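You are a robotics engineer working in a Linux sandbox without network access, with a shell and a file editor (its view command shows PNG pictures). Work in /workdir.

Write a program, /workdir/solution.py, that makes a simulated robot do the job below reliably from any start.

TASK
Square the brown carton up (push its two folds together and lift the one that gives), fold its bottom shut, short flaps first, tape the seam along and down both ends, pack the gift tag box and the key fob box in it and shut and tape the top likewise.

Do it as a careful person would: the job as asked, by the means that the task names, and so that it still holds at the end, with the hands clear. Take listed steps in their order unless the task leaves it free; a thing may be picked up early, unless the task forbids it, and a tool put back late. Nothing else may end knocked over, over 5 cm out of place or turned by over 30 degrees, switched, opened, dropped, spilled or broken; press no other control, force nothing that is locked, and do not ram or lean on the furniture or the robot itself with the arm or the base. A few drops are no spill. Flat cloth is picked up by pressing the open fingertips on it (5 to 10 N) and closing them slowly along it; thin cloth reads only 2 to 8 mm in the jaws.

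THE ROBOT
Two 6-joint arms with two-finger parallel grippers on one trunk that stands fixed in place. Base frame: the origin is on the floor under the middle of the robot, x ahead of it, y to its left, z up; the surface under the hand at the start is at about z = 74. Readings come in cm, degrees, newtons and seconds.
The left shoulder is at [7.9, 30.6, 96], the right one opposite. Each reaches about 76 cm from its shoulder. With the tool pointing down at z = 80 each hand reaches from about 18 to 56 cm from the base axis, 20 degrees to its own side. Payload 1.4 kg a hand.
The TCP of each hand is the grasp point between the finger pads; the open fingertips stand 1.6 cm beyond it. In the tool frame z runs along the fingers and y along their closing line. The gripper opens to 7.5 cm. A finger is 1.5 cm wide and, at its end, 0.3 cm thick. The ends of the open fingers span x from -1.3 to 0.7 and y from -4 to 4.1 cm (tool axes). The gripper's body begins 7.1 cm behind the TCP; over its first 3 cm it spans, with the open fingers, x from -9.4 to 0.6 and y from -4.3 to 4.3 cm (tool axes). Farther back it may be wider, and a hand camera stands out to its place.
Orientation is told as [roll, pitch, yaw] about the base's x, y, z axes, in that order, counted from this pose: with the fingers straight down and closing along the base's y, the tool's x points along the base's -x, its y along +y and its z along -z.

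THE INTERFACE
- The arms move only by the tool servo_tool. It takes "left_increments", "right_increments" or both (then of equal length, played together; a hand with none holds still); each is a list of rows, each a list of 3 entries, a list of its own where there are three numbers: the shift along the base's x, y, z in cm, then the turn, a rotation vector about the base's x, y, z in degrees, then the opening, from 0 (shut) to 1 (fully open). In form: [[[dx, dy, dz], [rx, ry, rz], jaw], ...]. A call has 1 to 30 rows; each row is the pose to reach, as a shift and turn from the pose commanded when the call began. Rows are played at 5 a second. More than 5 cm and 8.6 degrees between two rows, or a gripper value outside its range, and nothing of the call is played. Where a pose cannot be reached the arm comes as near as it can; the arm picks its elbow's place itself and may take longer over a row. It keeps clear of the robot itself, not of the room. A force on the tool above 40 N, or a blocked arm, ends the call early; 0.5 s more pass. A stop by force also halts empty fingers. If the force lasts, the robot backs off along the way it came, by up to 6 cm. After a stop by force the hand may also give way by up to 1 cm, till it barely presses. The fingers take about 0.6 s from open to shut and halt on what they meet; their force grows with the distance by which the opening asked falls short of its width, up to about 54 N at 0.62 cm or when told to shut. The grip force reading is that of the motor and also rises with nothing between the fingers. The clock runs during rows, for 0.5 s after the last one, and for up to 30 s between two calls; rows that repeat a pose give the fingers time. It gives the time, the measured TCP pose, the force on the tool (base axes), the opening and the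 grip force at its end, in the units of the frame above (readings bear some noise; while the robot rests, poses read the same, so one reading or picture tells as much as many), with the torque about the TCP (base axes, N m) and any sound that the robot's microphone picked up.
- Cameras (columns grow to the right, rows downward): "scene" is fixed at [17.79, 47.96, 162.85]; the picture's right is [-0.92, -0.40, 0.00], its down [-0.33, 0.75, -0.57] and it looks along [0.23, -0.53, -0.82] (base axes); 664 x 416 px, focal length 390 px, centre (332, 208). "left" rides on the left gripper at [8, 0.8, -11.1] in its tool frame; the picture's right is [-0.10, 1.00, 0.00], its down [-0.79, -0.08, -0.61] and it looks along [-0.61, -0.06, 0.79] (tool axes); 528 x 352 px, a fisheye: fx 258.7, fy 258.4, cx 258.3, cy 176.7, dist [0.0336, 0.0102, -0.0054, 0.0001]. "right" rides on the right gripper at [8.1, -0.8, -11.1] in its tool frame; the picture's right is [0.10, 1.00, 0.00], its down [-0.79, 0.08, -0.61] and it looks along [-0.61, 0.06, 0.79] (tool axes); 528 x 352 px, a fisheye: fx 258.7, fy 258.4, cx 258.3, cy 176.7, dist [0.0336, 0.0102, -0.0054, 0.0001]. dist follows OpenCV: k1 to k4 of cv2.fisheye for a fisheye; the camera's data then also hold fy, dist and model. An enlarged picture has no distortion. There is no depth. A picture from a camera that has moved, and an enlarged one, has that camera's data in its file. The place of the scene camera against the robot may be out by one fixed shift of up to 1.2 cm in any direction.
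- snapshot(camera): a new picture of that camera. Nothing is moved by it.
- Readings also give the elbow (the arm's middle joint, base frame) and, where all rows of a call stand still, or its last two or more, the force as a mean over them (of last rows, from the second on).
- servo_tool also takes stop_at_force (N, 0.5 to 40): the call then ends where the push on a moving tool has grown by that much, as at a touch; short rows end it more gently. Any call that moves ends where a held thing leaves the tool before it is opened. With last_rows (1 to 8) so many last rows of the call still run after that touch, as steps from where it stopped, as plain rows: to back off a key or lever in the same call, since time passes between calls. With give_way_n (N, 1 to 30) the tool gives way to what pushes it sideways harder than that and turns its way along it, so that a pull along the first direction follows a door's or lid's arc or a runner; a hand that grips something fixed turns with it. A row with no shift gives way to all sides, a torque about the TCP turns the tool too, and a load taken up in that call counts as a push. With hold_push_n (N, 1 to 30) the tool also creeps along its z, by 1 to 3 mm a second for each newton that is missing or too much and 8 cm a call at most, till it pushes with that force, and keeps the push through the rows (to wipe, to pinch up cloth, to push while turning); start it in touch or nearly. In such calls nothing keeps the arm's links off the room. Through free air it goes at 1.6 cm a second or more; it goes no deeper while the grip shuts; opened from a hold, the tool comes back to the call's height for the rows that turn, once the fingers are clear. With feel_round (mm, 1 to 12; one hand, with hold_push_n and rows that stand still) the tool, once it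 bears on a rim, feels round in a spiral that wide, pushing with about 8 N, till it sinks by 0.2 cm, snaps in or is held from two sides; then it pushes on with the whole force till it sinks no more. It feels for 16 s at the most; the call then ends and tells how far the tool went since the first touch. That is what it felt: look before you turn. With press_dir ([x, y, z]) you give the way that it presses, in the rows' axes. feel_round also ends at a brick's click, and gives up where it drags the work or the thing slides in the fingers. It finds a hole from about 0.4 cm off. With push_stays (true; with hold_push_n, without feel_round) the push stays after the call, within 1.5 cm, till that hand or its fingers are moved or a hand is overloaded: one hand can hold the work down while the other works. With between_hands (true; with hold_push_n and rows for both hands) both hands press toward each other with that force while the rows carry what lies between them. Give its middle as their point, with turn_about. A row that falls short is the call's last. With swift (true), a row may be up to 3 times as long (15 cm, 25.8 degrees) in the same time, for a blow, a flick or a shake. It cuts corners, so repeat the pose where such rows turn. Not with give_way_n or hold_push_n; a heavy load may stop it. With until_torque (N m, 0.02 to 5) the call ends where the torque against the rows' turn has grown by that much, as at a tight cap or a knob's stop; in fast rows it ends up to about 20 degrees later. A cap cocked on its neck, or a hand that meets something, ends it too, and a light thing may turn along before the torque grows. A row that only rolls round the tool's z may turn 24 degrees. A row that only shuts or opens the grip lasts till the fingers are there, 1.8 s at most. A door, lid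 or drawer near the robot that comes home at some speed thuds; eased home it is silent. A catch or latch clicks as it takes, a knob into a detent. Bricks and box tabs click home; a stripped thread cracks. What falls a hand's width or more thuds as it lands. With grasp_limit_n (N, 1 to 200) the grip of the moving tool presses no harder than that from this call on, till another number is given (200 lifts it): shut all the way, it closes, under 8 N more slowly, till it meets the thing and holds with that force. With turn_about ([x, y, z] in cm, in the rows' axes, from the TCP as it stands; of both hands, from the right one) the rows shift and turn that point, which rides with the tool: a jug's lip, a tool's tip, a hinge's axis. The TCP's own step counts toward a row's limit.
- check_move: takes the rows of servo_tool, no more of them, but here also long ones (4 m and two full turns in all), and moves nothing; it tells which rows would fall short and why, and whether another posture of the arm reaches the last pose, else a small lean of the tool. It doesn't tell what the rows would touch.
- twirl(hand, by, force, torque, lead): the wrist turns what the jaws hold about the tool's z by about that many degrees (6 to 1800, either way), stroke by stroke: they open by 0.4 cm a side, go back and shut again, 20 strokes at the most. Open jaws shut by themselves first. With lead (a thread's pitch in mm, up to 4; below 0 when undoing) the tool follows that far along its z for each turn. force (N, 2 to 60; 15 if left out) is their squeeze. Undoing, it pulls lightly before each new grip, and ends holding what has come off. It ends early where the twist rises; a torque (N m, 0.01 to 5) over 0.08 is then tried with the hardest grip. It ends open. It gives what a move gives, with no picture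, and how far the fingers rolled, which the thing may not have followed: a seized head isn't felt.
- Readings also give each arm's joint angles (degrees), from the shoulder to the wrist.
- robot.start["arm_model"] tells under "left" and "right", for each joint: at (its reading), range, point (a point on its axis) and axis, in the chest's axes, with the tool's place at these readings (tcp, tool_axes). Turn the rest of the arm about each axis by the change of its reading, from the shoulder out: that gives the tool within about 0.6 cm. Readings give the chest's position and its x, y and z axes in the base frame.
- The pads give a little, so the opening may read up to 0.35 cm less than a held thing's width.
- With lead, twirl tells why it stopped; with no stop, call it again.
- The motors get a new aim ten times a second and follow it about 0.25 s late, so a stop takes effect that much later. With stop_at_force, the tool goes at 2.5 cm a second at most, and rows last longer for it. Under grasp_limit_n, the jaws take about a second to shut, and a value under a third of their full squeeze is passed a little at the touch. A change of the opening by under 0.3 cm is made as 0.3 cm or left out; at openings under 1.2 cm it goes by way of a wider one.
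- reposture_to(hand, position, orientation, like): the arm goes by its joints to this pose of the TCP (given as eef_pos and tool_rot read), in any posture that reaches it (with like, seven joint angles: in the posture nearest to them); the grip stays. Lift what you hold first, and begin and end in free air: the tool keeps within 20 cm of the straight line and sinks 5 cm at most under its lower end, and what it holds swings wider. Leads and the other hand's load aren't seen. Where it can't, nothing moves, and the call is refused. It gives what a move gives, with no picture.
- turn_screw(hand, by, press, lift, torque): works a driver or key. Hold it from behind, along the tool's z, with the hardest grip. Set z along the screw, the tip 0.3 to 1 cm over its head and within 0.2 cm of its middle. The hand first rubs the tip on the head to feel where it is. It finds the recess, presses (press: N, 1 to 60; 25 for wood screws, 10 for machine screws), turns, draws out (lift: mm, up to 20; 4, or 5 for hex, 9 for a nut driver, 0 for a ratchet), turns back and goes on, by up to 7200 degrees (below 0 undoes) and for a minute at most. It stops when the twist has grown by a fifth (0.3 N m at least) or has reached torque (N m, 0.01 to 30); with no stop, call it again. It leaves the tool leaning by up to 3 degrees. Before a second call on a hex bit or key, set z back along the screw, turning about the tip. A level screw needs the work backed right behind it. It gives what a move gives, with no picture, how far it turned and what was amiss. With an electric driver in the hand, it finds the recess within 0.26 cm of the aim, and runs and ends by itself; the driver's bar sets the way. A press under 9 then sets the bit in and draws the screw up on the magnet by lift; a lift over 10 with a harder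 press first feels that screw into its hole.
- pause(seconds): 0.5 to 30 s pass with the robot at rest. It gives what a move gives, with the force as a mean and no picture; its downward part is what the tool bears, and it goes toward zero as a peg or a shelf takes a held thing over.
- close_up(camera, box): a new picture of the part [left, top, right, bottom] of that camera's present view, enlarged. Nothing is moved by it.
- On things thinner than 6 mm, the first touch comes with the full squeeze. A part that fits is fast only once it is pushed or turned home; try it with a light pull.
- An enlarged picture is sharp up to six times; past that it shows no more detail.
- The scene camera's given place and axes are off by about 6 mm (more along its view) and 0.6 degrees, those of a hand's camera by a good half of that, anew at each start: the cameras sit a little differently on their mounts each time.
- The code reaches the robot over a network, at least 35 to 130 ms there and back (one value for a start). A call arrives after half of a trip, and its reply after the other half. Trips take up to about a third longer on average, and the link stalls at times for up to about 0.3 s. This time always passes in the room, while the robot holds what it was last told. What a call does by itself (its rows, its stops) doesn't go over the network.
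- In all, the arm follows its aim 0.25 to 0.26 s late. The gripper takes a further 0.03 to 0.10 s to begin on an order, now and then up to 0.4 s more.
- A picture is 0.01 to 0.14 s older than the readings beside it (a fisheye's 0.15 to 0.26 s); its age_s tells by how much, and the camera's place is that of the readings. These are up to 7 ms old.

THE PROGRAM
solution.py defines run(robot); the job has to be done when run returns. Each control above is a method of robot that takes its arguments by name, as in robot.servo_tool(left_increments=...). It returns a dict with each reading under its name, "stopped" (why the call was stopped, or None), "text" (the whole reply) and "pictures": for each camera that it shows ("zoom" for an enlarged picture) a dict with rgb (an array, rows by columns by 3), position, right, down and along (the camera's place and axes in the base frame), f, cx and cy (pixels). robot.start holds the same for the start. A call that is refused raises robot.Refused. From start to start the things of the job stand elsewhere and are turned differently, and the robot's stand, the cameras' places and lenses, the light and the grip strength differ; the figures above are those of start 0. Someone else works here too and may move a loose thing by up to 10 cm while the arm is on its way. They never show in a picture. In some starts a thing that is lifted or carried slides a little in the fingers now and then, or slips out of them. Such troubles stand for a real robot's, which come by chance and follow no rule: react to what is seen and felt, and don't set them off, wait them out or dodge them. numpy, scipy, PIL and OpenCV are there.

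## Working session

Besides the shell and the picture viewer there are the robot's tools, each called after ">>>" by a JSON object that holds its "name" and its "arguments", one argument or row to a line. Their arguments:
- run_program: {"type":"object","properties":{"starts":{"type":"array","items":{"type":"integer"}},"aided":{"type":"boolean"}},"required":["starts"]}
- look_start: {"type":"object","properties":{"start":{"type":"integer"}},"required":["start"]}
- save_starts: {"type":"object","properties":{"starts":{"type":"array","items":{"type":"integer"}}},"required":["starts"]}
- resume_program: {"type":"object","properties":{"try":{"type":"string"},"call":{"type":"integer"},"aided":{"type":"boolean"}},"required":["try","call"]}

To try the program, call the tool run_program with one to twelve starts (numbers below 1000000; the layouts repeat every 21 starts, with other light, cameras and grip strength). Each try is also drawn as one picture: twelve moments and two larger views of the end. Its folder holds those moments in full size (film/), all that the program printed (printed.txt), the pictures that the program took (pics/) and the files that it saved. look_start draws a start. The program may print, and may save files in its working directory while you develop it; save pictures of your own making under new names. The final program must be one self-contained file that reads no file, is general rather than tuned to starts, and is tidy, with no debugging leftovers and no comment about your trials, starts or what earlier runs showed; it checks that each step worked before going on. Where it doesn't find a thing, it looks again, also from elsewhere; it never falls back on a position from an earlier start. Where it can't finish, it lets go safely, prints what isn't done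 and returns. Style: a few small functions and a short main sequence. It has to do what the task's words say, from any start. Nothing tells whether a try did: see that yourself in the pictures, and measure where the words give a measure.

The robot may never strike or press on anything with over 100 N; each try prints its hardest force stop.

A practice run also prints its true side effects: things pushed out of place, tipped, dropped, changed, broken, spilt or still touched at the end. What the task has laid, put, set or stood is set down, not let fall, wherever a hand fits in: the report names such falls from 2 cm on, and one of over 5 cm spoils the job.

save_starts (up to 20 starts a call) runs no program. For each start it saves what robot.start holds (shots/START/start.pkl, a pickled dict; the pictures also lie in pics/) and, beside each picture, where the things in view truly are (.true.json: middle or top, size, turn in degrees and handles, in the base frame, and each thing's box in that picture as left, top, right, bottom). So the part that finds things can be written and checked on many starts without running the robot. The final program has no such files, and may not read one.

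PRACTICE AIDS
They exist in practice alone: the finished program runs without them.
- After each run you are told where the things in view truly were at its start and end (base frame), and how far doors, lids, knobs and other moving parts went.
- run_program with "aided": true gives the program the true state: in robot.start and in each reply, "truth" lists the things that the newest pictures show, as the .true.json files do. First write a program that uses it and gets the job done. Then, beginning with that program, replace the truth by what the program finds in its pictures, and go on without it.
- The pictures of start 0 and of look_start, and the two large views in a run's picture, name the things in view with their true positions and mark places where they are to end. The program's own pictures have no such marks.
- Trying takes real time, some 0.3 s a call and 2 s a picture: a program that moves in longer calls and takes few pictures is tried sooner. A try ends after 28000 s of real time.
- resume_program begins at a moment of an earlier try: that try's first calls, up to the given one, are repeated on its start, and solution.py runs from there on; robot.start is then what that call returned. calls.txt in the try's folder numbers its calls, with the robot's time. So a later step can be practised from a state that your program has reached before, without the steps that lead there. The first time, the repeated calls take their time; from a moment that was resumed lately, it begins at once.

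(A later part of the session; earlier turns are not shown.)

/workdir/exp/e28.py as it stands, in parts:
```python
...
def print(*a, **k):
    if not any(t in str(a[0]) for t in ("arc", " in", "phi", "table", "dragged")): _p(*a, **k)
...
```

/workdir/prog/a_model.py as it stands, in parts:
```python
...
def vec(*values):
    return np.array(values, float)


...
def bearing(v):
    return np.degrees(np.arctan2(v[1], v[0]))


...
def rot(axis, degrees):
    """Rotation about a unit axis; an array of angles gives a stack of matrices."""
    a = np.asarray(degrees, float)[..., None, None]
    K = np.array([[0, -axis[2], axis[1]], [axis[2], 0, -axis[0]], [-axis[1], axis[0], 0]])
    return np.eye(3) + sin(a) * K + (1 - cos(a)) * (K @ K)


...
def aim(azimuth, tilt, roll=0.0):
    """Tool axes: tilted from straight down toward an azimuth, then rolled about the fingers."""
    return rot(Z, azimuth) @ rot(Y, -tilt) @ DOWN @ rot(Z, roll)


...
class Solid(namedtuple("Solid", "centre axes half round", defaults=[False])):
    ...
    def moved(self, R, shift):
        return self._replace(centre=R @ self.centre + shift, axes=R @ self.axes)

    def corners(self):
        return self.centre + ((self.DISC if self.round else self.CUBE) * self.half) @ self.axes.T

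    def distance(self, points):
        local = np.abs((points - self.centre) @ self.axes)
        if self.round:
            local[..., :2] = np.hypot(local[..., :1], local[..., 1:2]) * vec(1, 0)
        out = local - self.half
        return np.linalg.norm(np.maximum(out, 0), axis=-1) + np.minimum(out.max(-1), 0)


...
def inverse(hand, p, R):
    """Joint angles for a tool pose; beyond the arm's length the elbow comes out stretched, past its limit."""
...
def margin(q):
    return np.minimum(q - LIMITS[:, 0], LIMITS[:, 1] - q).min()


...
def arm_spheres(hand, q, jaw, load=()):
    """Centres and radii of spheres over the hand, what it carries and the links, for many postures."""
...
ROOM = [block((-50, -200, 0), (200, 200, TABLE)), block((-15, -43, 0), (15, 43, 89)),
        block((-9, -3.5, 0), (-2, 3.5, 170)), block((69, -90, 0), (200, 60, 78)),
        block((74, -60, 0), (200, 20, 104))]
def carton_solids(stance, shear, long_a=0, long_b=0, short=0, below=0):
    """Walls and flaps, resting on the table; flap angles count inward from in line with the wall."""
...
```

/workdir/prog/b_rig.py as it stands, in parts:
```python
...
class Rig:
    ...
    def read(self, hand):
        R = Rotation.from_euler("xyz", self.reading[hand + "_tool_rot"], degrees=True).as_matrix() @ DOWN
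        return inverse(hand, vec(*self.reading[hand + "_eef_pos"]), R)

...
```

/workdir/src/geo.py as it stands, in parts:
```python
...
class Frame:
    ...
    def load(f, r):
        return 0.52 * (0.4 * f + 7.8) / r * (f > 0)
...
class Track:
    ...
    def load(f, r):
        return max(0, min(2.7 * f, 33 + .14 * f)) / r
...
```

```bash
cd /workdir && for e in 35 44 46 47 48 49 50 51 52 53 54; do echo "#### e$e"; cat exp/e$e.py; done; nproc; free -g
```

```text
#### e35
SID = 13
def run(robot):
    d = Dev(robot)
    c = vec(43.3,-2.8,81.85)
    def both(p, phi, cone, ang=24, **k): return {h: [squeeze_pose(h, p, np.eye(3), phi, cone0=cone, ang=ang, **k)] for h in ("left", "right")}
    d.path(both(c, 0, 33, F=8), step=0.7)
    d.path(both(c, 0, 33, gap=.6), step=0.7)
    CONE, ANG, F = 31, 12, 6
    d.path(both(c, 0, CONE, ANG, gap=.6), step=0.7)
    d.path(both(c, 0, CONE, ANG, F=F), step=0.7); true_carton(d)
    m2 = vec(44, 0, 0)
    for phi in (0, 15, 30, 45, 60, 75, 90):
        p = c + (m2 - c) * phi / 90; p[2] = 75.7 + 7.85 * np.cos(np.radians(phi)) + 12.65 * np.sin(np.radians(phi))
        d.path(both(p, phi, CONE, ANG, F=F), step=0.7, turn=4); tips(d, f"phi {phi}")
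        if abs(true_carton(d)[2] - 90) > 10: return
    p[2] = 86.6
    d.path(both(p, 90, CONE, ANG, F=F), step=0.5); tips(d, "down"); true_carton(d)
    d.path(both(p, 90, CONE, ANG, gap=1.5), step=0.7); tips(d, "off")
    d.snap(); true_carton(d)
#### e44
SID = 13
def carry(d, C, side, f, c1, az):
    c0 = C.o - Z*5.05; c1 = vec(*c1, c0[2])
    Cs = [Frame(c0 + (c1 - c0) * t, C.az + (az - C.az) * t) for t in np.linspace(0, 1, 5)[1:]]
    tpath(d, {"left": [flap_grip(F, side, f, lift=.3) for F in Cs] + [flap_grip(Cs[-1], side, f)]}, step=1.2, turn=5)
    print("want", c1, Cs[-1].U); true_carton(d)
    return Cs[-1]
def run(robot):
    d = Dev(robot)
    C = true_frame(d, 90)
    glide(d, {"left": (*to_read("left", *flap_grip(C, -1, 0, back=6)), .45)})
    tgo(d, "left", *flap_grip(C, -1, 0), step=1)
    d.go("left", jaw=0, hold=4)
    for fs in ([0], [15, 30], [45, 60], [70, 80]): roll_flap(d, C, -1, fs)
    d.snap()
    roll_flap(d, C, -1, [70, 55, 42])
    C = carry(d, C, -1, 42, (44, -1), 112)
    d.go("left", jaw=.45, hold=4); tgo(d, "left", *flap_grip(C, -1, 42, back=5)); true_carton(d)
    tpath(d, {"left": [flap_grip(C, 1, 0, back=5), flap_grip(C, 1, 0)]}, step=1.5)
    d.go("left", jaw=0, hold=4)
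    for fs in ([0], [15, 30], [45, 60], [70, 80]): roll_flap(d, C, 1, fs)
    roll_flap(d, C, 1, [70, 55, 42])
    C = carry(d, C, 1, 42, (44, -2), 148)
    d.go("left", jaw=.45, hold=4); tgo(d, "left", *flap_grip(C, 1, 42, r=11))
    d.snap(); true_carton(d)
#### e46
SID = 13
def run(robot):
    d = Dev(robot)
    C = true_frame(d)
    shut_long(d, C)
    C = true_frame(d); d.mem["C"] = (C.o - Z*5.05, C.az)
    take_gun(d, (47.1, -40), -105, 18, 1)
    d.path({"right": [gun_cmd(d, *gun_lying((47.1, -40), -105, l)) for l in (1, 9)]}, step=1.5)
    swing(d, gun_at(d, C, -16, -4.5, 85)); gun_rel(d, C, "pre")
    sc = d.snap(); d.mem["sc"] = {k: v for k, v in sc.items() if k != "rgb"}; d.tell("gun"); true_carton(d)
    d.path({"right": [gun_at(d, C, -12.8, -4.5, 85)]}, step=.6); gun_rel(d, C, "near")
    d.path({"right": [gun_at(d, C, -12.55, -4.5, 85, C.U * 5)]}, step=.5, hold=3); gun_rel(d, C, "press"); true_carton(d)
    for z in (-3, -1.5, 0):
        d.path({"right": [gun_at(d, C, -12.55, z, 85, C.U * 5)]}, step=.5); gun_rel(d, C, "up")
    for a in (30, 60, 90):
        n = C.U * np.cos(np.radians(a)) - Z * np.sin(np.radians(a))
        d.path({"right": [gun_at(d, C, -11.2 - 1.35 * np.cos(np.radians(a)), .2 + 1.35 * np.sin(np.radians(a)), 85, n * 5)]}, step=.5); gun_rel(d, C, "edge")
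    for u in (-8, -5, -2):
        d.path({"right": [gun_at(d, C, u, 1.55, 85, -Z * 7)]}, step=.6); gun_rel(d, C, "top")
    d.zoom_at(cube(C(-5, 0, 0), 10), sc); true_carton(d)
#### e47
SID = 13
def run(robot):
    d = Dev(robot)
    C = true_frame(d)
    shut_long(d, C, u=1.5, F=20)
    C = true_frame(d); d.mem["C"] = (C.o - Z*5.05, C.az)
    L = C.of(tip_now(d, "left")[0])
    take_gun(d, (47.1, -40), -105, 18, 1)
    d.path({"right": [gun_cmd(d, *gun_lying((47.1, -40), -105, l)) for l in (1, 9)]}, step=1.5)
    swing(d, gun_at(d, C, -16, -4.5, 87)); gun_rel(d, C, "pre")
    sc = d.snap(); d.mem["sc"] = {k: v for k, v in sc.items() if k != "rgb"}
    d.path({"right": [gun_at(d, C, -12.8, -4.5, 87)]}, step=.6); gun_rel(d, C, "near")
    for F in (1.5, 3, 4):
        d.path({"right": [gun_at(d, C, -12.55, -4.5, 87, C.U * F)], "left": [hold_cmd(C, L[0], L[2], 3, -Z * 20 - C.U * F * .6)]}, step=.5); gun_rel(d, C, f"press {F}")
    true_carton(d)
    for z in (-3.5, -2.5, -1.5, -.5, .5, 1.5):
        d.path({"right": [gun_at(d, C, -12.55, z, 87, C.U * 3.5)]}, step=.5); gun_rel(d, C, f"up {z}"); true_carton(d)
        if C.of(gun_now(d)[0])[2] > -.6: break
    d.zoom_at(cube(C(-5, 0, 0), 10), sc)
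#### e48
SID = 13
def run(robot):
    d = Dev(robot)
    C = Frame(*d.mem["C"]); sc = scene_of(d)
    for u, z, Fu, Fz in ((-12.4, .5, 3.5, 0), (-12.2, 1.3, 2, 0), (-11.6, 1.8, 1, 0), (-10.8, 1.7, 0, 1), (-10.5, 1.5, 0, 5)):
        d.path({"right": [gun_at(d, C, u, z, 87, C.U * Fu - Z * Fz)]}, step=.5); gun_rel(d, C, f"edge {u} {z}")
    true_carton(d)
    if C.of(gun_now(d)[0])[2] < 1: return
    for u in (-9, -7.5, -6):
        d.path({"right": [gun_at(d, C, u, 1.5, 87, -Z * 6)]}, step=.5); gun_rel(d, C, f"top {u}")
    true_carton(d)
    d.zoom_at(cube(C(-5, 0, 0), 10), sc)
    d.path({"left": [hold_cmd(C, 2, -.2, 3, -Z * 8), hold_cmd(C, 2, -.2, 3), hold_cmd(C, 3, 1.5, 3)]}, step=.6); gun_rel(d, C, "hop"); true_carton(d)
    d.path({"left": [hold_cmd(C, 14, 4, 3)]}, step=1); gun_rel(d, C, "free"); true_carton(d)
    d.zoom_at(cube(C(-2, 0, 0), 12), sc)
    for u, al in ((-3, 75), (0, 60), (4, 45)):
        d.path({"right": [gun_at(d, C, u, 1.5, al, -Z * 6)], "left": [hold_cmd(C, 14 + (u + 6) * .5, 4, 3, v=-(u+6) * 1.5)]}, step=.5); gun_rel(d, C, f"top {u}"); true_carton(d)
    d.zoom_at(cube(C(-2, 0, 0), 12), sc)
#### e49
SID = 13
def run(robot):
    d = Dev(robot)
    C = Frame(*d.mem["C"]); sc = scene_of(d)
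    RL = aim(-55, 38)
    hold = lambda z, F=(0, 0, 0): tip_cmd("left", C(-5, -4, z), RL, F, 0)
    for z in (-.8, -1.5, -2.2, -2.9, -3.6, -4.3, -5, -5.7, -6.4, -7.2):
        r = d.path({"right": [gun_at(d, C, 12.45, z, 26, -C.U * 5.5)]}, step=.5); gun_rel(d, C, f"down {z}")
        if r["stopped"]: return
    true_carton(d)
    for u in (12.5, 13.2, 14.5):
        d.path({"right": [gun_at(d, C, u, -7.2, 26)]}, step=.5); gun_rel(d, C, f"off {u}")
    d.call("pause", seconds=3); gun_rel(d, C, "pause")
    for u, z, v, al in ((15, -6, 0, 34), (16, -4, 2, 40), (16, -2, 4, 40)):
        d.path({"right": [gun_at(d, C, u, z, al, v=v)]}, step=1); gun_rel(d, C, f"side {v}")
    d.path({"left": [hold(.2), hold(4), tip_cmd("left", C(4, -18, 7), RL, jaw=0)]}, step=1); true_carton(d)
    d.zoom_at(cube(C(0, 0, -3), 12), sc)
#### e50
SID = 13
def run(robot):
    d = Dev(robot)
    C = Frame(*d.mem["C"]); sc = scene_of(d)
    glide(d, {"left": (vec(42, 40, 97), aim(0, 30))})
    d.zoom_at(cube(C(3, 0, -3), 12), sc)
    d.path({"right": [gun_at(d, C, 15, -4, 40)]}, step=1); gun_rel(d, C, "back")
    for al in (44, 52, 58, 64, 70, 78):
        a = np.radians(al)
        u = 11.1 + max(1.2, 2.5 * np.sin(a) - 1.2 * np.cos(a))
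        r = d.path({"right": [gun_at(d, C, u, -6.5, al)]}, step=.5); gun_rel(d, C, f"tilt {al}")
        if r["stopped"] or "snap" in r["text"].split("truth")[0]: break
    true_carton(d)
    for u, z in ((14.5, -5.7), (16, -5.7), (18, -5), (20, -3), (21, 0), (21, 4)):
        d.path({"right": [gun_at(d, C, u, z, al)]}, step=1); gun_rel(d, C, f"off {u}")
    true_carton(d)
    d.zoom_at(cube(C(3, 0, -3), 12), sc)
#### e51
SID = 13
def run(robot):
    d = Dev(robot)
    C = Frame(*d.mem["C"])
    swing(d, (*gun_cmd(d, *gun_lying((47.1, -44), -100, 9)), 0))
    lay_gun(d, (47.1, -44), -100)
    c, A, th, fl = true_carton(d)
    m = vec(c[0], 0, 86.6)
    glide(d, clamp(m + Z * 3, 7.85, 90, 40, gap=12, jaw=1))
    for gap in (7, 4, 2, .7):
        both(d, [clamp(m, 7.85, 90, 40, gap=gap, jaw=1)], step=.8); true_carton(d)
    both(d, [clamp(m, 7.85, 90, 40, F=3, jaw=1)], step=.5); tips(d, "aligned"); c = true_carton(d)[0]
    both(d, [clamp(m, 7.85, 90, 40, gap=1.5, jaw=1)], step=.8)
    m = vec(c[0], 0, 86.0)
    p = quarter(d, m, 7.85, (11.35, 12.0), 46, 122, -1)
    d.snap()
    m = p + X * 1.5
    both(d, [clamp(m, 7.85, k, 13, gap=1.2) for k in (55, 78, 100, 122)], step=2, turn=7)
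    p = quarter(d, m, 7.85, (7.55, 11.35), 46, 122, -1)
    both(d, [clamp(p + Z * 6, 7.85, 45, 25, gap=7)])
    d.snap(); true_carton(d)
#### e52
SID = 13
def run(robot):
    d = Dev(robot)
    d.go('right', d.cmd['right'][0] - Y * 6 + Z * 6)
    C = true_frame(d, 90)
    pack(d, C, "gift tag box", (5.2, 12.5, 7.5), 3.2, 4, 0, ((-2,19.8,22,6),(-3.5,13,20,3),(-5.5,7,15,0),(-7.0,1.6,12,0)))
    d.snap("left")
    C = true_frame(d, 90)
    pack(d, C, "key fob box", (5, 11, 6), 2.8, 0, .6, ((1,19.8,20,8),(0.5,13,16,5),(0,7,10,2),(-.2,1,7,0)))
    d.snap("left"); d.snap()
#### e53
SID = 13
def run(robot):
    d = Dev(robot)
    glide(d, {"right": (vec(40, -30, 99), aim(45, 50), 0)})
    C = true_frame(d, 180)
    glide(d, {"left": (vec(42, 24, 101), aim(-20, 40), .5)})
    turn_carton(d, C, (42, 6), 90)
    d.rel("left", Y * 9)
    C = now_frame(d, (42, 6), 90)
    pack(d, C, "gift tag box", (5.2, 12.5, 7.5), 3.2, 4, 0, ((-1.5,22,15,10),(-3.5,13,10,3),(-5.5,7,12,0),(-7.0,1.3,12,0)))
    C = now_frame(d, (42, 6), 90)
    pack(d, C, "key fob box", (5, 11, 6), 2.8, 0, .6, ((1.5,22,15,10),(0.8,13,10,4),(0.2,7,8,2),(-.2,.9,7,0)))
    d.snap("left"); d.rel("left", Y * 20); d.snap()
#### e54
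SID = 13
def run(robot):
    d = Dev(robot)
    C = now_frame(d, (43, 8), 90)
    def go(L, R, **k):
        d.path({"left": [short_at(C, "left", *w, v=-2.5) for w in L], "right": [short_at(C, "right", *w, v=-2.5) for w in R]}, step=1); rel_tips(d, C, "short"); true_carton(d)
    glide(d, {h: short_at(C, h, -40, 9, 55, v=-2.5) for h in ("left", "right")})
    W = [(-20, 6.5, 55), (0, 6, 55), (20, 6, 55), (40, 6, 50), (60, 5.5, 45), (90, 5.5, 32)]
    go(W, W)
    go([(110, 5.5, 26), (135, 5.5, 20), (150, 6, 15), (168, 6.3, 11)], [(95, 5, 32)] * 4)
    d.call("pause", seconds=10); true_carton(d)
    d.path({"left": [short_at(C, "left", *w, v=-2.5) for w in ((150, 6, 15, .8), (135, 5.5, 20, .6), (110, 5.5, 26, .3), (85, 5.5, 32, 0), (40, 7, 35, 0), (-10, 11, 45, 0))]}, step=1); true_carton(d)
    C = now_frame(d, (43, 8), 90)
    T = dict(tilt=66)
    glide(d, {"left": (*to_read("left", *flap_grip(C, 1, 0, back=5, **T)), .45)})
    tgo(d, "left", *flap_grip(C, 1, 0, **T), step=1)
    d.go("left", jaw=0, hold=4)
    def roll(side, fs):
        tpath(d, {"left": [flap_grip(C, side, f, **T) for f in fs]}, step=1); true_carton(d)
    roll(1, [15, 30])
    d.path({"right": [short_at(C, "right", *w, v=-2.5) for w in ((85, 5, 32, 0), (50, 6, 35, 0), (-20, 11, 45, 0))]}, step=1); true_carton(d)
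    d.rel("right", -Y * 14 + Z * 3)
    C = carry(d, C, 1, 30, (44, -1), 117, **T)
    for fs in ([45, 60], [70, 80], [70, 55, 42]): roll(1, fs)
    C = carry(d, C, 1, 42, (47, -1), 162, **T)
    d.go("left", jaw=.45, hold=4); tgo(d, "left", *flap_grip(C, 1, 42, back=5, **T))
    C = now_frame(d, (47, -1), 162)
    tpath(d, {"left": [flap_grip(C, -1, 0, back=6, **T), flap_grip(C, -1, 0, **T)]}, step=1.5)
    d.go("left", jaw=0, hold=4)
    for fs in ([15, 30], [45, 60], [70, 80], [70, 55, 42]): roll(-1, fs)
    d.go("left", jaw=.45, hold=4); tgo(d, "left", *flap_grip(C, -1, 42, back=5, **T))
    d.snap(); true_carton(d); d.tell("box")
2
               total        used        free      shared  buff/cache   available
Mem:               3           0           3           0           0           3
Swap:              0           0           0
```

```bash
cd /workdir && cat tmp/lib.py dry.py pic.py mont.py; sed -n 1,40p fit2.py; ls runs | tail -30; ls shots/0 shots/0/pics; cat shots/0/pics/*scene.true.json | head -c 3000
```

```text
exec(open('/workdir/src/kin.py').read()+open('/workdir/src/dev.py').read()+open('/workdir/src/more.py').read()+open('/workdir/src/geo.py').read())
"""Kinematic dry run of solution.py (resume states only): reports rows outside the joint limits."""
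import runpy, numpy as np, os, io, contextlib, sys
os.chdir('/workdir/tmp')
G = runpy.run_path('/workdir/solution.py'); S = G['STATE']
class Mock:
    def __init__(s):
        s.cmd = {h: (np.array(v[0]), np.array(v[1])) for h, v in S['cmd'].items()}; s.n = S['n']; s.start = s.read(); s.rows = 0
    def read(s):
        r = {'stopped': None, 'text': '', 'truth': list(S['truth'].values()), 'pictures': {k: {'rgb': np.zeros((416,664,3)), 'position': np.array([17,48,160.]), 'right': np.array([-.92,-.4,0]), 'down': np.array([-.33,.75,-.57]), 'along': np.array([.23,-.53,-.82]), 'f': 390, 'cx': 332, 'cy': 208} for k in ('scene','left','right','zoom')}}
        for h, (p, R) in s.cmd.items():
            r.update({h+'_eef_pos': p, h+'_tool_rot': G['to_rpy'](R), h+'_force': [0]*3, h+'_ft_torque': [0]*3, h+'_finger_gap': 1, h+'_grip_force': 0})
        return r
    def servo_tool(s, **k):
        s.n += 1
        for h in s.cmd:
            if h+'_increments' in k:
                p0, R0 = s.cmd[h]; worst = (99,)
                for dp, w, j in k[h+'_increments']:
                    s.cmd[h] = (p0 + dp, G['from_rotvec'](w) @ R0)
                    m = G['margin'](h, *s.cmd[h])
                    if m < worst[0]: worst = (m, s.cmd[h][0], G['ik'](h, *s.cmd[h]))
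                if worst[0] < 3: print('  call', s.n, h, 'margin', *worst, file=sys.stderr)
        return s.read()
    def __getattr__(s, name):
        def f(**k):
            s.n += 1
            return s.read()
        return f
with contextlib.redirect_stdout(io.StringIO()):
    m = Mock(); G['run'](m)
print('dry ok, calls to', m.n)
import sys,json; sys.path.insert(0,'/workdir/src')
from kin import *
from PIL import Image
def load(f):
    c=json.load(open(f.replace('.png','.json')))
    c={k:(np.array(v) if isinstance(v,list) else v) for k,v in c.items()}
    c['rgb']=np.array(Image.open(f).convert('RGB')); return c
import sys
from PIL import Image, ImageDraw
def mont(files, out, cols=2, scale=1.0, label=True):
    ims=[Image.open(f).convert('RGB') for f in files]
    ims=[im.resize((int(im.width*scale),int(im.height*scale)),Image.LANCZOS) for im in ims]
    w=max(i.width for i in ims); h=max(i.height for i in ims)
    rows=(len(ims)+cols-1)//cols
    M=Image.new('RGB',(w*cols,h*rows))
    d=ImageDraw.Draw(M)
    for k,im in enumerate(ims):
        M.paste(im,((k%cols)*w,(k//cols)*h))
        if label:
            t='/'.join(files[k].split('/')[-3::2])
            d.rectangle([(k%cols)*w,(k//cols)*h,(k%cols)*w+6*len(t)+4,(k//cols)*h+12],fill=(0,0,0))
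            d.text(((k%cols)*w+2,(k//cols)*h),t,fill=(255,255,0))
    M.save(out)
if __name__=='__main__':
    mont(sys.argv[4:],sys.argv[1],int(sys.argv[2]),float(sys.argv[3]))
from fitcam import *
import glob
def flat_edges(c,yaw):
    c=np.array(c); u=rot(Z,yaw)@X; v=np.cross(Z,u)
    P=lambda a,b,z:c*[1,1,0]+u*a+v*b+Z*z
    E=[(P(-10.7,-12.65,74.3),P(3.3,-12.65,74.3),-v),(P(4.3,-12.65,75.25),P(25.7,-12.65,75.25),-v),
       (P(-10.7,12.3,74.7),P(3.7,12.3,75.15),v),(P(4.3,12.65,75.25),P(25.7,12.65,75.25),v),
       (P(-11,-4.7,74.7),P(-11,4.7,74.7),-u),(P(-10.7,-12.3,74.7),P(-10.7,-5,74.7),-u),(P(-10.7,12.3,74.7),P(-10.7,5,74.7),-u),
       (P(26,-5,75.2),P(26,5,75.2),u),(P(25.7,-12.6,75.2),P(25.7,-5,75.2),u),(P(25.7,12.6,75.2),P(25.7,5,75.2),u)]
    pts=[];nr=[]
    for a,b,n in E:
        for t in np.linspace(0.05,0.95,int(np.linalg.norm(b-a))): pts.append(a+(b-a)*t); nr.append(n)
    return np.array(pts),np.array(nr)
def fit(cam,pts,nr,x0,p,sig=(2,2,2,8,8,8)):
    def mv(x):
        Q=from_rotvec(x[3:]); return moved(cam,np.r_[x[:3]+Q@(cam['position']-p)+p-cam['position'],x[3:]])
    lum=cv2.GaussianBlur(cam['rgb'].astype(np.float32),(0,0),0.6)
    ch=lum[...,0]-lum[...,2]; chn=chroma(cam['rgb']); lum=lum[...,0]; x=x0
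    for w in (20,12,8,5,3,2):
        c=mv(x); a=project(c,pts); n=project(c,pts+nr*0.1)-a; n/=np.linalg.norm(n,axis=1)[:,None]
        s=np.arange(-w,w+.01,0.2); q=a[:,None]+n[:,None]*s[None,:,None]
        g=lambda im,o:map_coordinates(im,[(q+n[:,None]*o)[...,1]-.5,(q+n[:,None]*o)[...,0]-.5],order=1,cval=np.nan)
        sc=np.nan_to_num((g(ch,-1)-g(ch,1))*(g(lum,7)>60)*(g(chn,-2.5)-g(chn,8)>0.25))
        k=sc.argmax(1); ok=sc.max(1)>10; tg=q[np.arange(len(a)),k]
        def res(x): return np.r_[((project(mv(x),pts)-tg)*n).sum(1)[ok],x/np.array(sig)]
        r=least_squares(res,x,loss='cauchy',f_scale=max(0.7,w/5)); x=r.x
    return x,ok.sum(),np.median(abs(r.fun[:-6])) if ok.any() else 0,mv(x)
data=[]
for run,c in (('008_start6',[51.2,-11.2,74.2]),('008_start13',[45.3,-11.9,74.2])):
    pts,nr=flat_edges(c,-90); ims=[]
    for h in ('right','left'):
        x=np.zeros(6); R0=DOWN
        for f in sorted(glob.glob(f'runs/{run}/pics/*_{h}.png'))[1:]:
            cam=load(f)
            s=1 if h=='right' else -1
            Rc=np.column_stack([cam['right'],cam['down'],cam['along']])
            d0=pickle.load(open(f'shots/{run.split("start")[1]}/start.pkl','rb')); c0=d0['pictures'][h]; T0=from_rpy(d0[h+'_tool_rot'])
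            M=T0.T@np.column_stack([c0['right'],c0['down'],c0['along']]); o=T0.T@(c0['position']-d0[h+'_eef_pos'])
            R=Rc@np.linalg.inv(M); R=Rot.from_matrix(R).as_matrix(); p=cam['position']-R@o
            x,n,e,c2=fit(cam,pts,nr,np.r_[0,0,0,R@R0.T@x[3:]],p); R0=R
055_start13
056_start13
057_start13
058_start13
059_start13
060_start13
061_start13
062_start13
063_start13
064_start13
065_start13
066_start13
067_start13
068_start13
069_start13
070_start13
071_start13
072_start13
073_start13
074_start13
075_start13
076_start13
077_start13
078_start13
079_start13
080_start13
081_start13
082_start13
083_start13
084_start13
shots/0:
pics
start.pkl

shots/0/pics:
000_left.json
000_left.png
000_left.true.json
000_right.json
000_right.png
000_right.true.json
000_scene.json
000_scene.png
000_scene.true.json
{"time_s": 0.0, "things": [{"name": "brown carton", "centre": [45.4, -25.7, 74.2], "size": [22.0, 10.1, 0.4], "yaw": -101.0, "tilt": 0, "foot_top_z": [74.0, 74.3]}, {"name": "gift tag box", "centre": [63.6, -5.3, 77.7], "size": [5.2, 12.5, 7.5], "yaw": -51.0, "tilt": 0, "foot_top_z": [74.0, 81.5], "box": [230, 165, 282, 204]}, {"name": "brown carton inside", "top": [41.1, -24.9, 81.8], "size": [20.8, 13.8], "yaw": -101.0}, {"name": "key fob box", "centre": [57.7, 8.7, 77.0], "size": [5.0, 11.0, 6.0], "yaw": 59.0, "tilt": 0, "foot_top_z": [74.0, 80.0], "box": [228, 207, 269, 258]}, {"name": "brown carton front bottom flap", "centre": [36.7, -24.0, 74.2], "handles": [[34.5, -19.9, 74.2]], "moves": "turns", "axis": [0.2, 0.98, 0.0], "pivot": [40.5, -24.8, 74.2], "now": 0.0, "shut_open": [90.0, 0.0], "box": [339, 160, 399, 207]}, {"name": "brown carton back bottom flap", "centre": [33.8, -38.7, 75.1], "handles": [[30.2, -41.6, 75.1]], "moves": "turns", "axis": [-0.2, -0.98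, 0.0], "pivot": [37.5, -39.5, 75.1], "now": 0.0, "shut_open": [90.0, 0.0], "box": [367, 120, 423, 171]}, {"name": "brown carton left bottom flap", "centre": [37.8, -20.6, 74.8], "handles": [[34.4, -22.4, 74.9]], "moves": "turns", "axis": [-0.2, -0.98, 0.03], "pivot": [41.5, -21.4, 74.8], "now": 0.0, "shut_open": [90.0, 0.0], "box": [338, 161, 387, 205]}, {"name": "brown carton back wall", "centre": [42.5, -40.4, 75.1], "moves": "turns", "axis": [-0.98, 0.2, 0.0], "pivot": [40.3, -51.2, 74.9], "now": 178.0, "shut_open": [90.0, 0.0], "box": [339, 108, 403, 161]}, {"name": "brown carton left wall", "centre": [46.1, -22.3, 74.8], "moves": "turns", "axis": [-0.98, 0.2, 0.0], "pivot": [44.7, -29.7, 74.9], "now": 2.0, "shut_open": [90.0, 0.0], "box": [310, 147, 366, 193]}, {"name": "brown carton left top flap", "centre": [54.5, -24.0, 74.8], "handles": [[57.4, -24.6, 74.8]], "moves": "turns", "axis": [0.2, 0.98, -0.03], "pivot": [50.7, -23.2, 74.8], "now": 0.0, "shut_open": [90.0, 0.0], "box": [291, 137, 339, 178]}, {"name": "brown carton front top flap", "centre": [54.2, -27.5, 74.2], "handles": [[57.1, -28.1, 74.2]], "moves": "turns", "axis": [-0.2, -0.98, 0.0], "pivot": [50.4, -26.7, 74.2], "now": 0.0, "shut_open": [90.0, 0.0], "box": [290, 137, 339, 178]}, {"name": "brown carton back top flap", "centre": [51.2, -42.2, 75.1], "handles": [[54.1, -42.8, 75.1]], "moves": "turns", "axis": [0.2, 0.98, 0.0], "pivot": [47.5, -41.4, 75.1], "now": 0.0, "shut_open": [90.0, 0.0], "box": [320, 100, 375, 146]}]}
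```

View /workdir/start0/pics/000_scene.png

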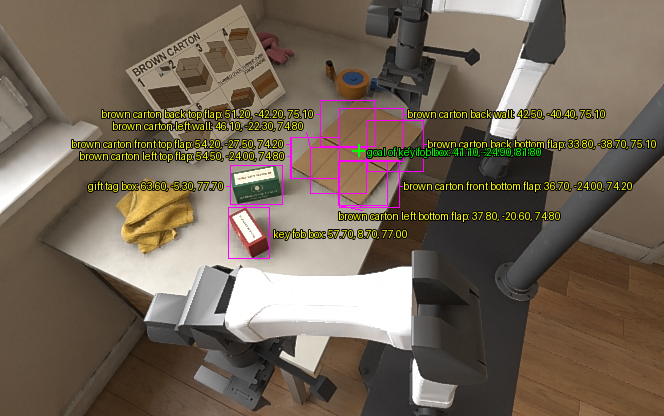

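```bash
cd /workdir && python3 mont.py tmp/m.png 3 1 $(ls runs/008_start13/pics/*_right.png | head -3) $(ls runs/008_start13/pics/*_left.png | head -3) && python3 - <<'E'
import json,glob
for s in range(20):
    T={}
    for f in glob.glob(f'shots/{s}/pics/*.true.json'):
        for t in json.load(open(f))['things']: T[t['name']]=t
    g=[t for n,t in T.items() if 'gun' in n]
    print(s,[(n[:3],T[n]['centre'][:2],T[n]['yaw']) for n in ('brown carton','gift tag box','key fob box') if n in T],[(t.get('handles') or t.get('centre'),t.get('yaw')) for t in g], [n for n in T if 'carton' not in n and 'box' not in n and 'gun' not in n])
E
```

```text
0 [('bro', [45.4, -25.7], -101.0), ('gif', [63.6, -5.3], -51.0), ('key', [57.7, 8.7], 59.0)] [] []
1 [('bro', [44.4, -16.6], -104.0), ('gif', [51.8, 1.7], 69.0), ('key', [52.6, 12.9], -109.0)] [([[37.7, -58.1, 76.9]], 0.0)] []
2 [('bro', [52.4, -11.4], -90.0), ('gif', [65.0, 11.3], -63.0), ('key', [49.6, 19.3], -171.0)] [] []
3 [('bro', [48.5, -6.5], -76.0), ('gif', [51.5, 14.9], 88.0), ('key', [45.7, 25.8], -95.0)] [([[45.8, -49.3, 76.9]], 16.0)] []
4 [('bro', [46.0, -15.9], -81.0), ('gif', [52.9, 2.1], -98.0), ('key', [57.4, 15.0], 171.0)] [] []
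5 [('gif', [51.6, -2.6], 21.0), ('key', [54.5, 11.8], -142.0)] [] []
6 [('bro', [51.2, -11.2], -90.0), ('gif', [60.7, 9.0], -160.0), ('key', [51.6, 20.3], -180.0)] [([[42.8, -51.9, 76.9]], 0.0)] []
7 [('bro', [53.6, -9.2], -95.0), ('gif', [53.3, 11.4], -111.0), ('key', [44.0, 24.4], 152.0)] [([[39.6, -43.7, 76.9]], -18.0)] []
8 [('bro', [55.9, -33.8], -107.0), ('gif', [62.0, -7.2], -52.0), ('key', [50.9, 6.1], 172.0)] [] []
9 [('bro', [49.3, -11.2], -78.0), ('gif', [54.9, 7.3], 107.0), ('key', [53.9, 21.0], 62.0)] [] []
10 [('bro', [45.4, -6.0], -45.0), ('gif', [55.5, 14.9], -72.0), ('key', [39.4, 26.7], 91.0)] [] []
11 [('bro', [45.8, -21.6], -86.0), ('gif', [51.4, -4.2], -108.0), ('key', [52.7, 10.5], 145.0)] [] []
12 [('bro', [47.9, -15.3], -79.0), ('gif', [63.3, -0.5], 82.0), ('key', [51.3, 10.9], -20.0)] [] []
13 [('bro', [45.3, -11.9], -90.0), ('gif', [62.5, 8.4], -69.0), ('key', [48.1, 21.5], -135.0)] [([[50.1, -44.9, 76.9]], -22.0)] []
14 [('bro', [53.4, -17.6], -114.0), ('gif', [58.2, 3.5], -94.0), ('key', [60.5, 15.1], 65.0)] [([[48.3, -60.6, 76.9]], 25.0)] []
15 [('bro', [46.3, -16.1], -107.0), ('gif', [55.7, 4.8], -92.0), ('key', [57.9, 16.3], -48.0)] [([[46.4, -59.6, 76.9]], 8.0)] []
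16 [('bro', [39.5, -4.8], -89.0), ('gif', [51.8, 11.9], -81.0), ('key', [34.3, 26.5], -155.0)] [([[34.7, -48.2, 76.9]], 17.0)] []
17 [('bro', [47.9, -5.7], -85.0), ('gif', [53.7, 12.8], -113.0), ('key', [55.2, 25.8], -150.0)] [] []
18 [('bro', [47.7, -9.4], -93.0), ('gif', [58.6, 9.8], 88.0), ('key', [41.9, 20.6], -88.0)] [] []
19 [('bro', [46.3, -16.8], -88.0), ('gif', [57.0, 0.8], -85.0), ('key', [49.4, 13.2], 4.0)] [] []
```

View /workdir/tmp/m.png

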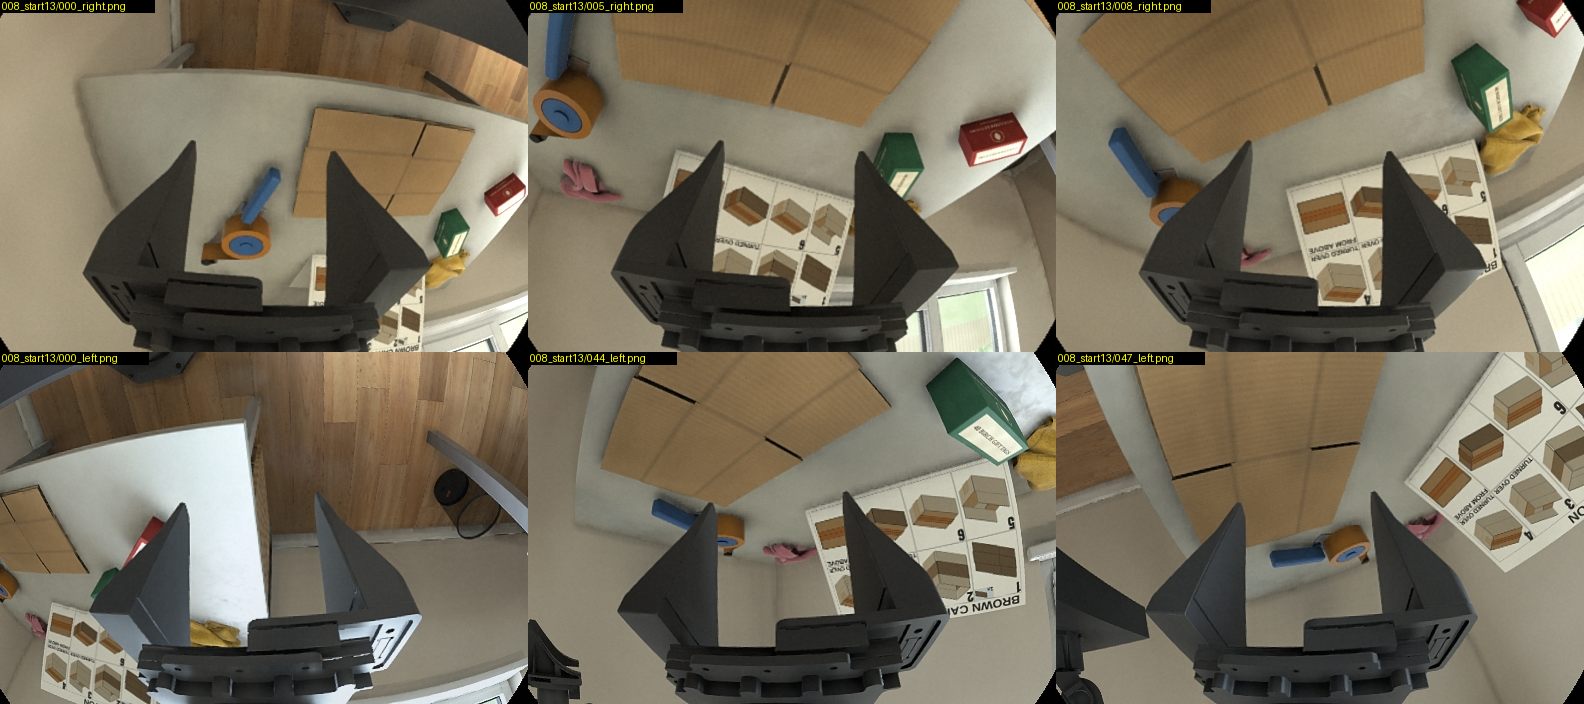

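```bash
cd /workdir
cat > tmp/h1.py <<'E'
exec(open('/workdir/prog/a_model.py').read())
np.set_printoptions(precision=1,suppress=True)
M=np.column_stack([[0,1,0],[-.79,0,-.61],[-.61,0,.79]]); o=vec(8,0,-11.1)
def cam(p,R,P):
    L=(P-(p+R@o))@(R@M); return np.degrees(np.arctan2(L[:,0],L[:,2])),np.degrees(np.arctan2(-L[:,1],L[:,2]))
def pts(st,az,h):
    return np.vstack([s.moved(rot(Z,az),vec(44,0,74)).corners() for s in carton_solids(st,90)])
P=np.vstack([pts(np.eye(3),90,0),pts(np.eye(3),160,0)])
out=[]
for x in range(18,42,3):
  for y in range(-14,-34,-3):
    for z in range(104,126,3):
      for tilt in range(10,55,5):
        R0=aim(0,tilt); 
        az=bearing(vec(44-x,-y)); R=aim(az,tilt); p=vec(x,y,z)
        q=inverse('right',p,R)
        if margin(q)<6: continue
        a,b=cam(p,R,P); share=np.mean((b>8)&(b<37)&(abs(a)<45))
        c,r=arm_spheres('right',q[None],1)
        room=(np.min([s.distance(c) for s in ROOM],0)-r).min()
        if room>4: out.append((share,x,y,z,tilt,round(az),round(margin(q)),round(room),b.min().round(),b.max().round(),(p+R@o).round(),q.round()))
out.sort(key=lambda t:-t[0])
for t in out[:25]: print(t)
print()
for t in [t for t in out if t[4]<=25][:8]: print(t)
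E
python3 tmp/h1.py
```

```text
(np.float64(0.921875), 18, -23, 110, 50, 41, 12, 9, np.float64(8.0), np.float64(44.0), array([  8., -32., 111.]), array([  5., -52., 113.,  76., -27., -25.]))
(np.float64(0.9166666666666666), 18, -17, 110, 45, 33, 17, 10, np.float64(5.0), np.float64(43.0), array([  7., -24., 112.]), array([ 60., -42., 110.,  71.,  19.,  20.]))
(np.float64(0.9166666666666666), 18, -17, 113, 40, 33, 8, 11, np.float64(4.0), np.float64(41.0), array([  7., -24., 116.]), array([ 57., -34.,  97.,  80.,  15.,  19.]))
(np.float64(0.9166666666666666), 18, -20, 107, 50, 38, 24, 8, np.float64(6.0), np.float64(43.0), array([  7., -28., 108.]), array([ 44., -56., 123.,  64.,   5.,   4.]))
(np.float64(0.9166666666666666), 21, -20, 113, 40, 41, 10, 11, np.float64(4.0), np.float64(42.0), array([ 11., -29., 116.]), array([ 29., -34.,  97.,  78.,  -8.,  -9.]))
(np.float64(0.9114583333333334), 18, -20, 110, 45, 38, 16, 9, np.float64(5.0), np.float64(41.0), array([  7., -28., 112.]), array([ 43., -48., 111.,  72.,   4.,   4.]))
(np.float64(0.90625), 18, -14, 113, 40, 28, 8, 11, np.float64(5.0), np.float64(43.0), array([  6., -20., 116.]), array([ 66., -28.,  94.,  80.,  23.,  31.]))
(np.float64(0.9010416666666666), 21, -23, 113, 45, 45, 7, 10, np.float64(8.0), np.float64(44.0), array([ 11., -33., 115.]), array([  6., -38., 100.,  81., -27., -30.]))
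(np.float64(0.8958333333333334), 18, -17, 107, 50, 33, 26, 9, np.float64(6.0), np.float64(44.0), array([  7., -24., 108.]), array([ 64., -50., 122.,  62.,  23.,  21.]))
(np.float64(0.8958333333333334), 21, -23, 107, 50, 45, 19, 9, np.float64(6.0), np.float64(43.0), array([ 11., -33., 108.]), array([ -0., -49., 121.,  69., -33., -33.]))
(np.float64(0.890625), 21, -20, 110, 45, 41, 20, 10, np.float64(5.0), np.float64(44.0), array([ 11., -29., 112.]), array([ 27., -43., 111.,  68., -10., -10.]))
(np.float64(0.8854166666666666), 18, -20, 113, 40, 38, 7, 10, np.float64(4.0), np.float64(39.0), array([  7., -28., 116.]), array([ 42., -39.,  98.,  81.,   3.,   3.]))
(np.float64(0.8854166666666666), 18, -23, 107, 50, 41, 17, 8, np.float64(6.0), np.float64(42.0), array([  8., -32., 108.]), array([  5., -57., 121.,  71., -27., -25.]))
(np.float64(0.8854166666666666), 21, -23, 110, 45, 45, 12, 10, np.float64(5.0), np.float64(42.0), array([ 11., -33., 112.]), array([  6., -42., 109.,  76., -27., -30.]))
(np.float64(0.875), 18, -17, 113, 45, 33, 12, 10, np.float64(8.0), np.float64(45.0), array([  7., -24., 115.]), array([ 60., -38., 101.,  76.,  19.,  20.]))
(np.float64(0.875), 18, -20, 110, 50, 38, 20, 9, np.float64(9.0), np.float64(45.0), array([  7., -28., 111.]), array([ 44., -52., 115.,  68.,   5.,   4.]))
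(np.float64(0.875), 18, -20, 116, 45, 38, 6, 10, np.float64(10.0), np.float64(45.0), array([  7., -28., 118.]), array([ 43., -38.,  92.,  82.,   4.,   4.]))
(np.float64(0.875), 18, -23, 110, 45, 41, 11, 9, np.float64(5.0), np.float64(40.0), array([  8., -32., 112.]), array([ 13., -49., 110.,  77., -20., -21.]))
(np.float64(0.875), 21, -14, 116, 40, 31, 7, 12, np.float64(8.0), np.float64(47.0), array([ 10., -21., 119.]), array([ 54., -23.,  84.,  81.,  15.,  18.]))
(np.float64(0.875), 21, -20, 113, 45, 41, 15, 10, np.float64(8.0), np.float64(46.0), array([ 11., -29., 115.]), array([ 27., -39., 101.,  73., -10., -10.]))
(np.float64(0.875), 24, -17, 113, 35, 40, 10, 12, np.float64(2.0), np.float64(42.0), array([ 14., -25., 118.]), array([ 34., -23.,  90.,  78.,  -4.,  -5.]))
(np.float64(0.875), 24, -26, 107, 50, 52, 9, 11, np.float64(6.0), np.float64(43.0), array([ 16., -37., 108.]), array([-18., -35., 115.,  79., -46., -61.]))
(np.float64(0.875), 27, -23, 110, 40, 54, 12, 12, np.float64(2.0), np.float64(42.0), array([ 19., -34., 113.]), array([  4., -25., 100.,  76., -29., -42.]))
(np.float64(0.8697916666666666), 18, -20, 113, 45, 38, 12, 10, np.float64(8.0), np.float64(44.0), array([  7., -28., 115.]), array([ 43., -43., 102.,  76.,   4.,   4.]))
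(np.float64(0.8697916666666666), 24, -20, 113, 40, 45, 12, 11, np.float64(5.0), np.float64(44.0), array([ 15., -29., 116.]), array([ 21., -29.,  95.,  76., -15., -19.]))

(np.float64(0.7864583333333334), 27, -14, 110, 25, 39, 9, 12, np.float64(-7.0), np.float64(36.0), array([ 18., -22., 117.]), array([37., -9., 86., 79., -1., -2.]))
(np.float64(0.7604166666666666), 30, -14, 110, 25, 45, 10, 12, np.float64(-6.0), np.float64(39.0), array([ 22., -22., 117.]), array([ 32.,  -4.,  81.,  78.,  -5., -11.]))
(np.float64(0.7083333333333334), 30, -17, 110, 25, 51, 8, 12, np.float64(-7.0), np.float64(37.0), array([ 22., -26., 117.]), array([ 26.,  -6.,  83.,  80., -10., -23.]))
(np.float64(0.7083333333333334), 33, -14, 110, 25, 52, 8, 12, np.float64(-5.0), np.float64(42.0), array([ 26., -23., 117.]), array([ 28.,   2.,  75.,  80., -10., -21.]))
(np.float64(0.6875), 27, -17, 110, 25, 45, 8, 12, np.float64(-8.0), np.float64(34.0), array([ 19., -25., 117.]), array([ 30., -12.,  88.,  80.,  -6., -14.]))
(np.float64(0.6822916666666666), 33, -14, 107, 25, 52, 16, 12, np.float64(-9.0), np.float64(40.0), array([ 26., -23., 114.]), array([ 28.,  -0.,  85.,  72., -10., -21.]))
(np.float64(0.6666666666666666), 30, -14, 107, 25, 45, 17, 12, np.float64(-10.0), np.float64(38.0), array([ 22., -22., 114.]), array([ 32.,  -6.,  91.,  71.,  -5., -11.]))
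(np.float64(0.6666666666666666), 36, -17, 107, 25, 65, 10, 12, np.float64(-9.0), np.float64(39.0), array([ 31., -28., 114.]), array([ 20.,   5.,  78.,  78., -17., -42.]))
```

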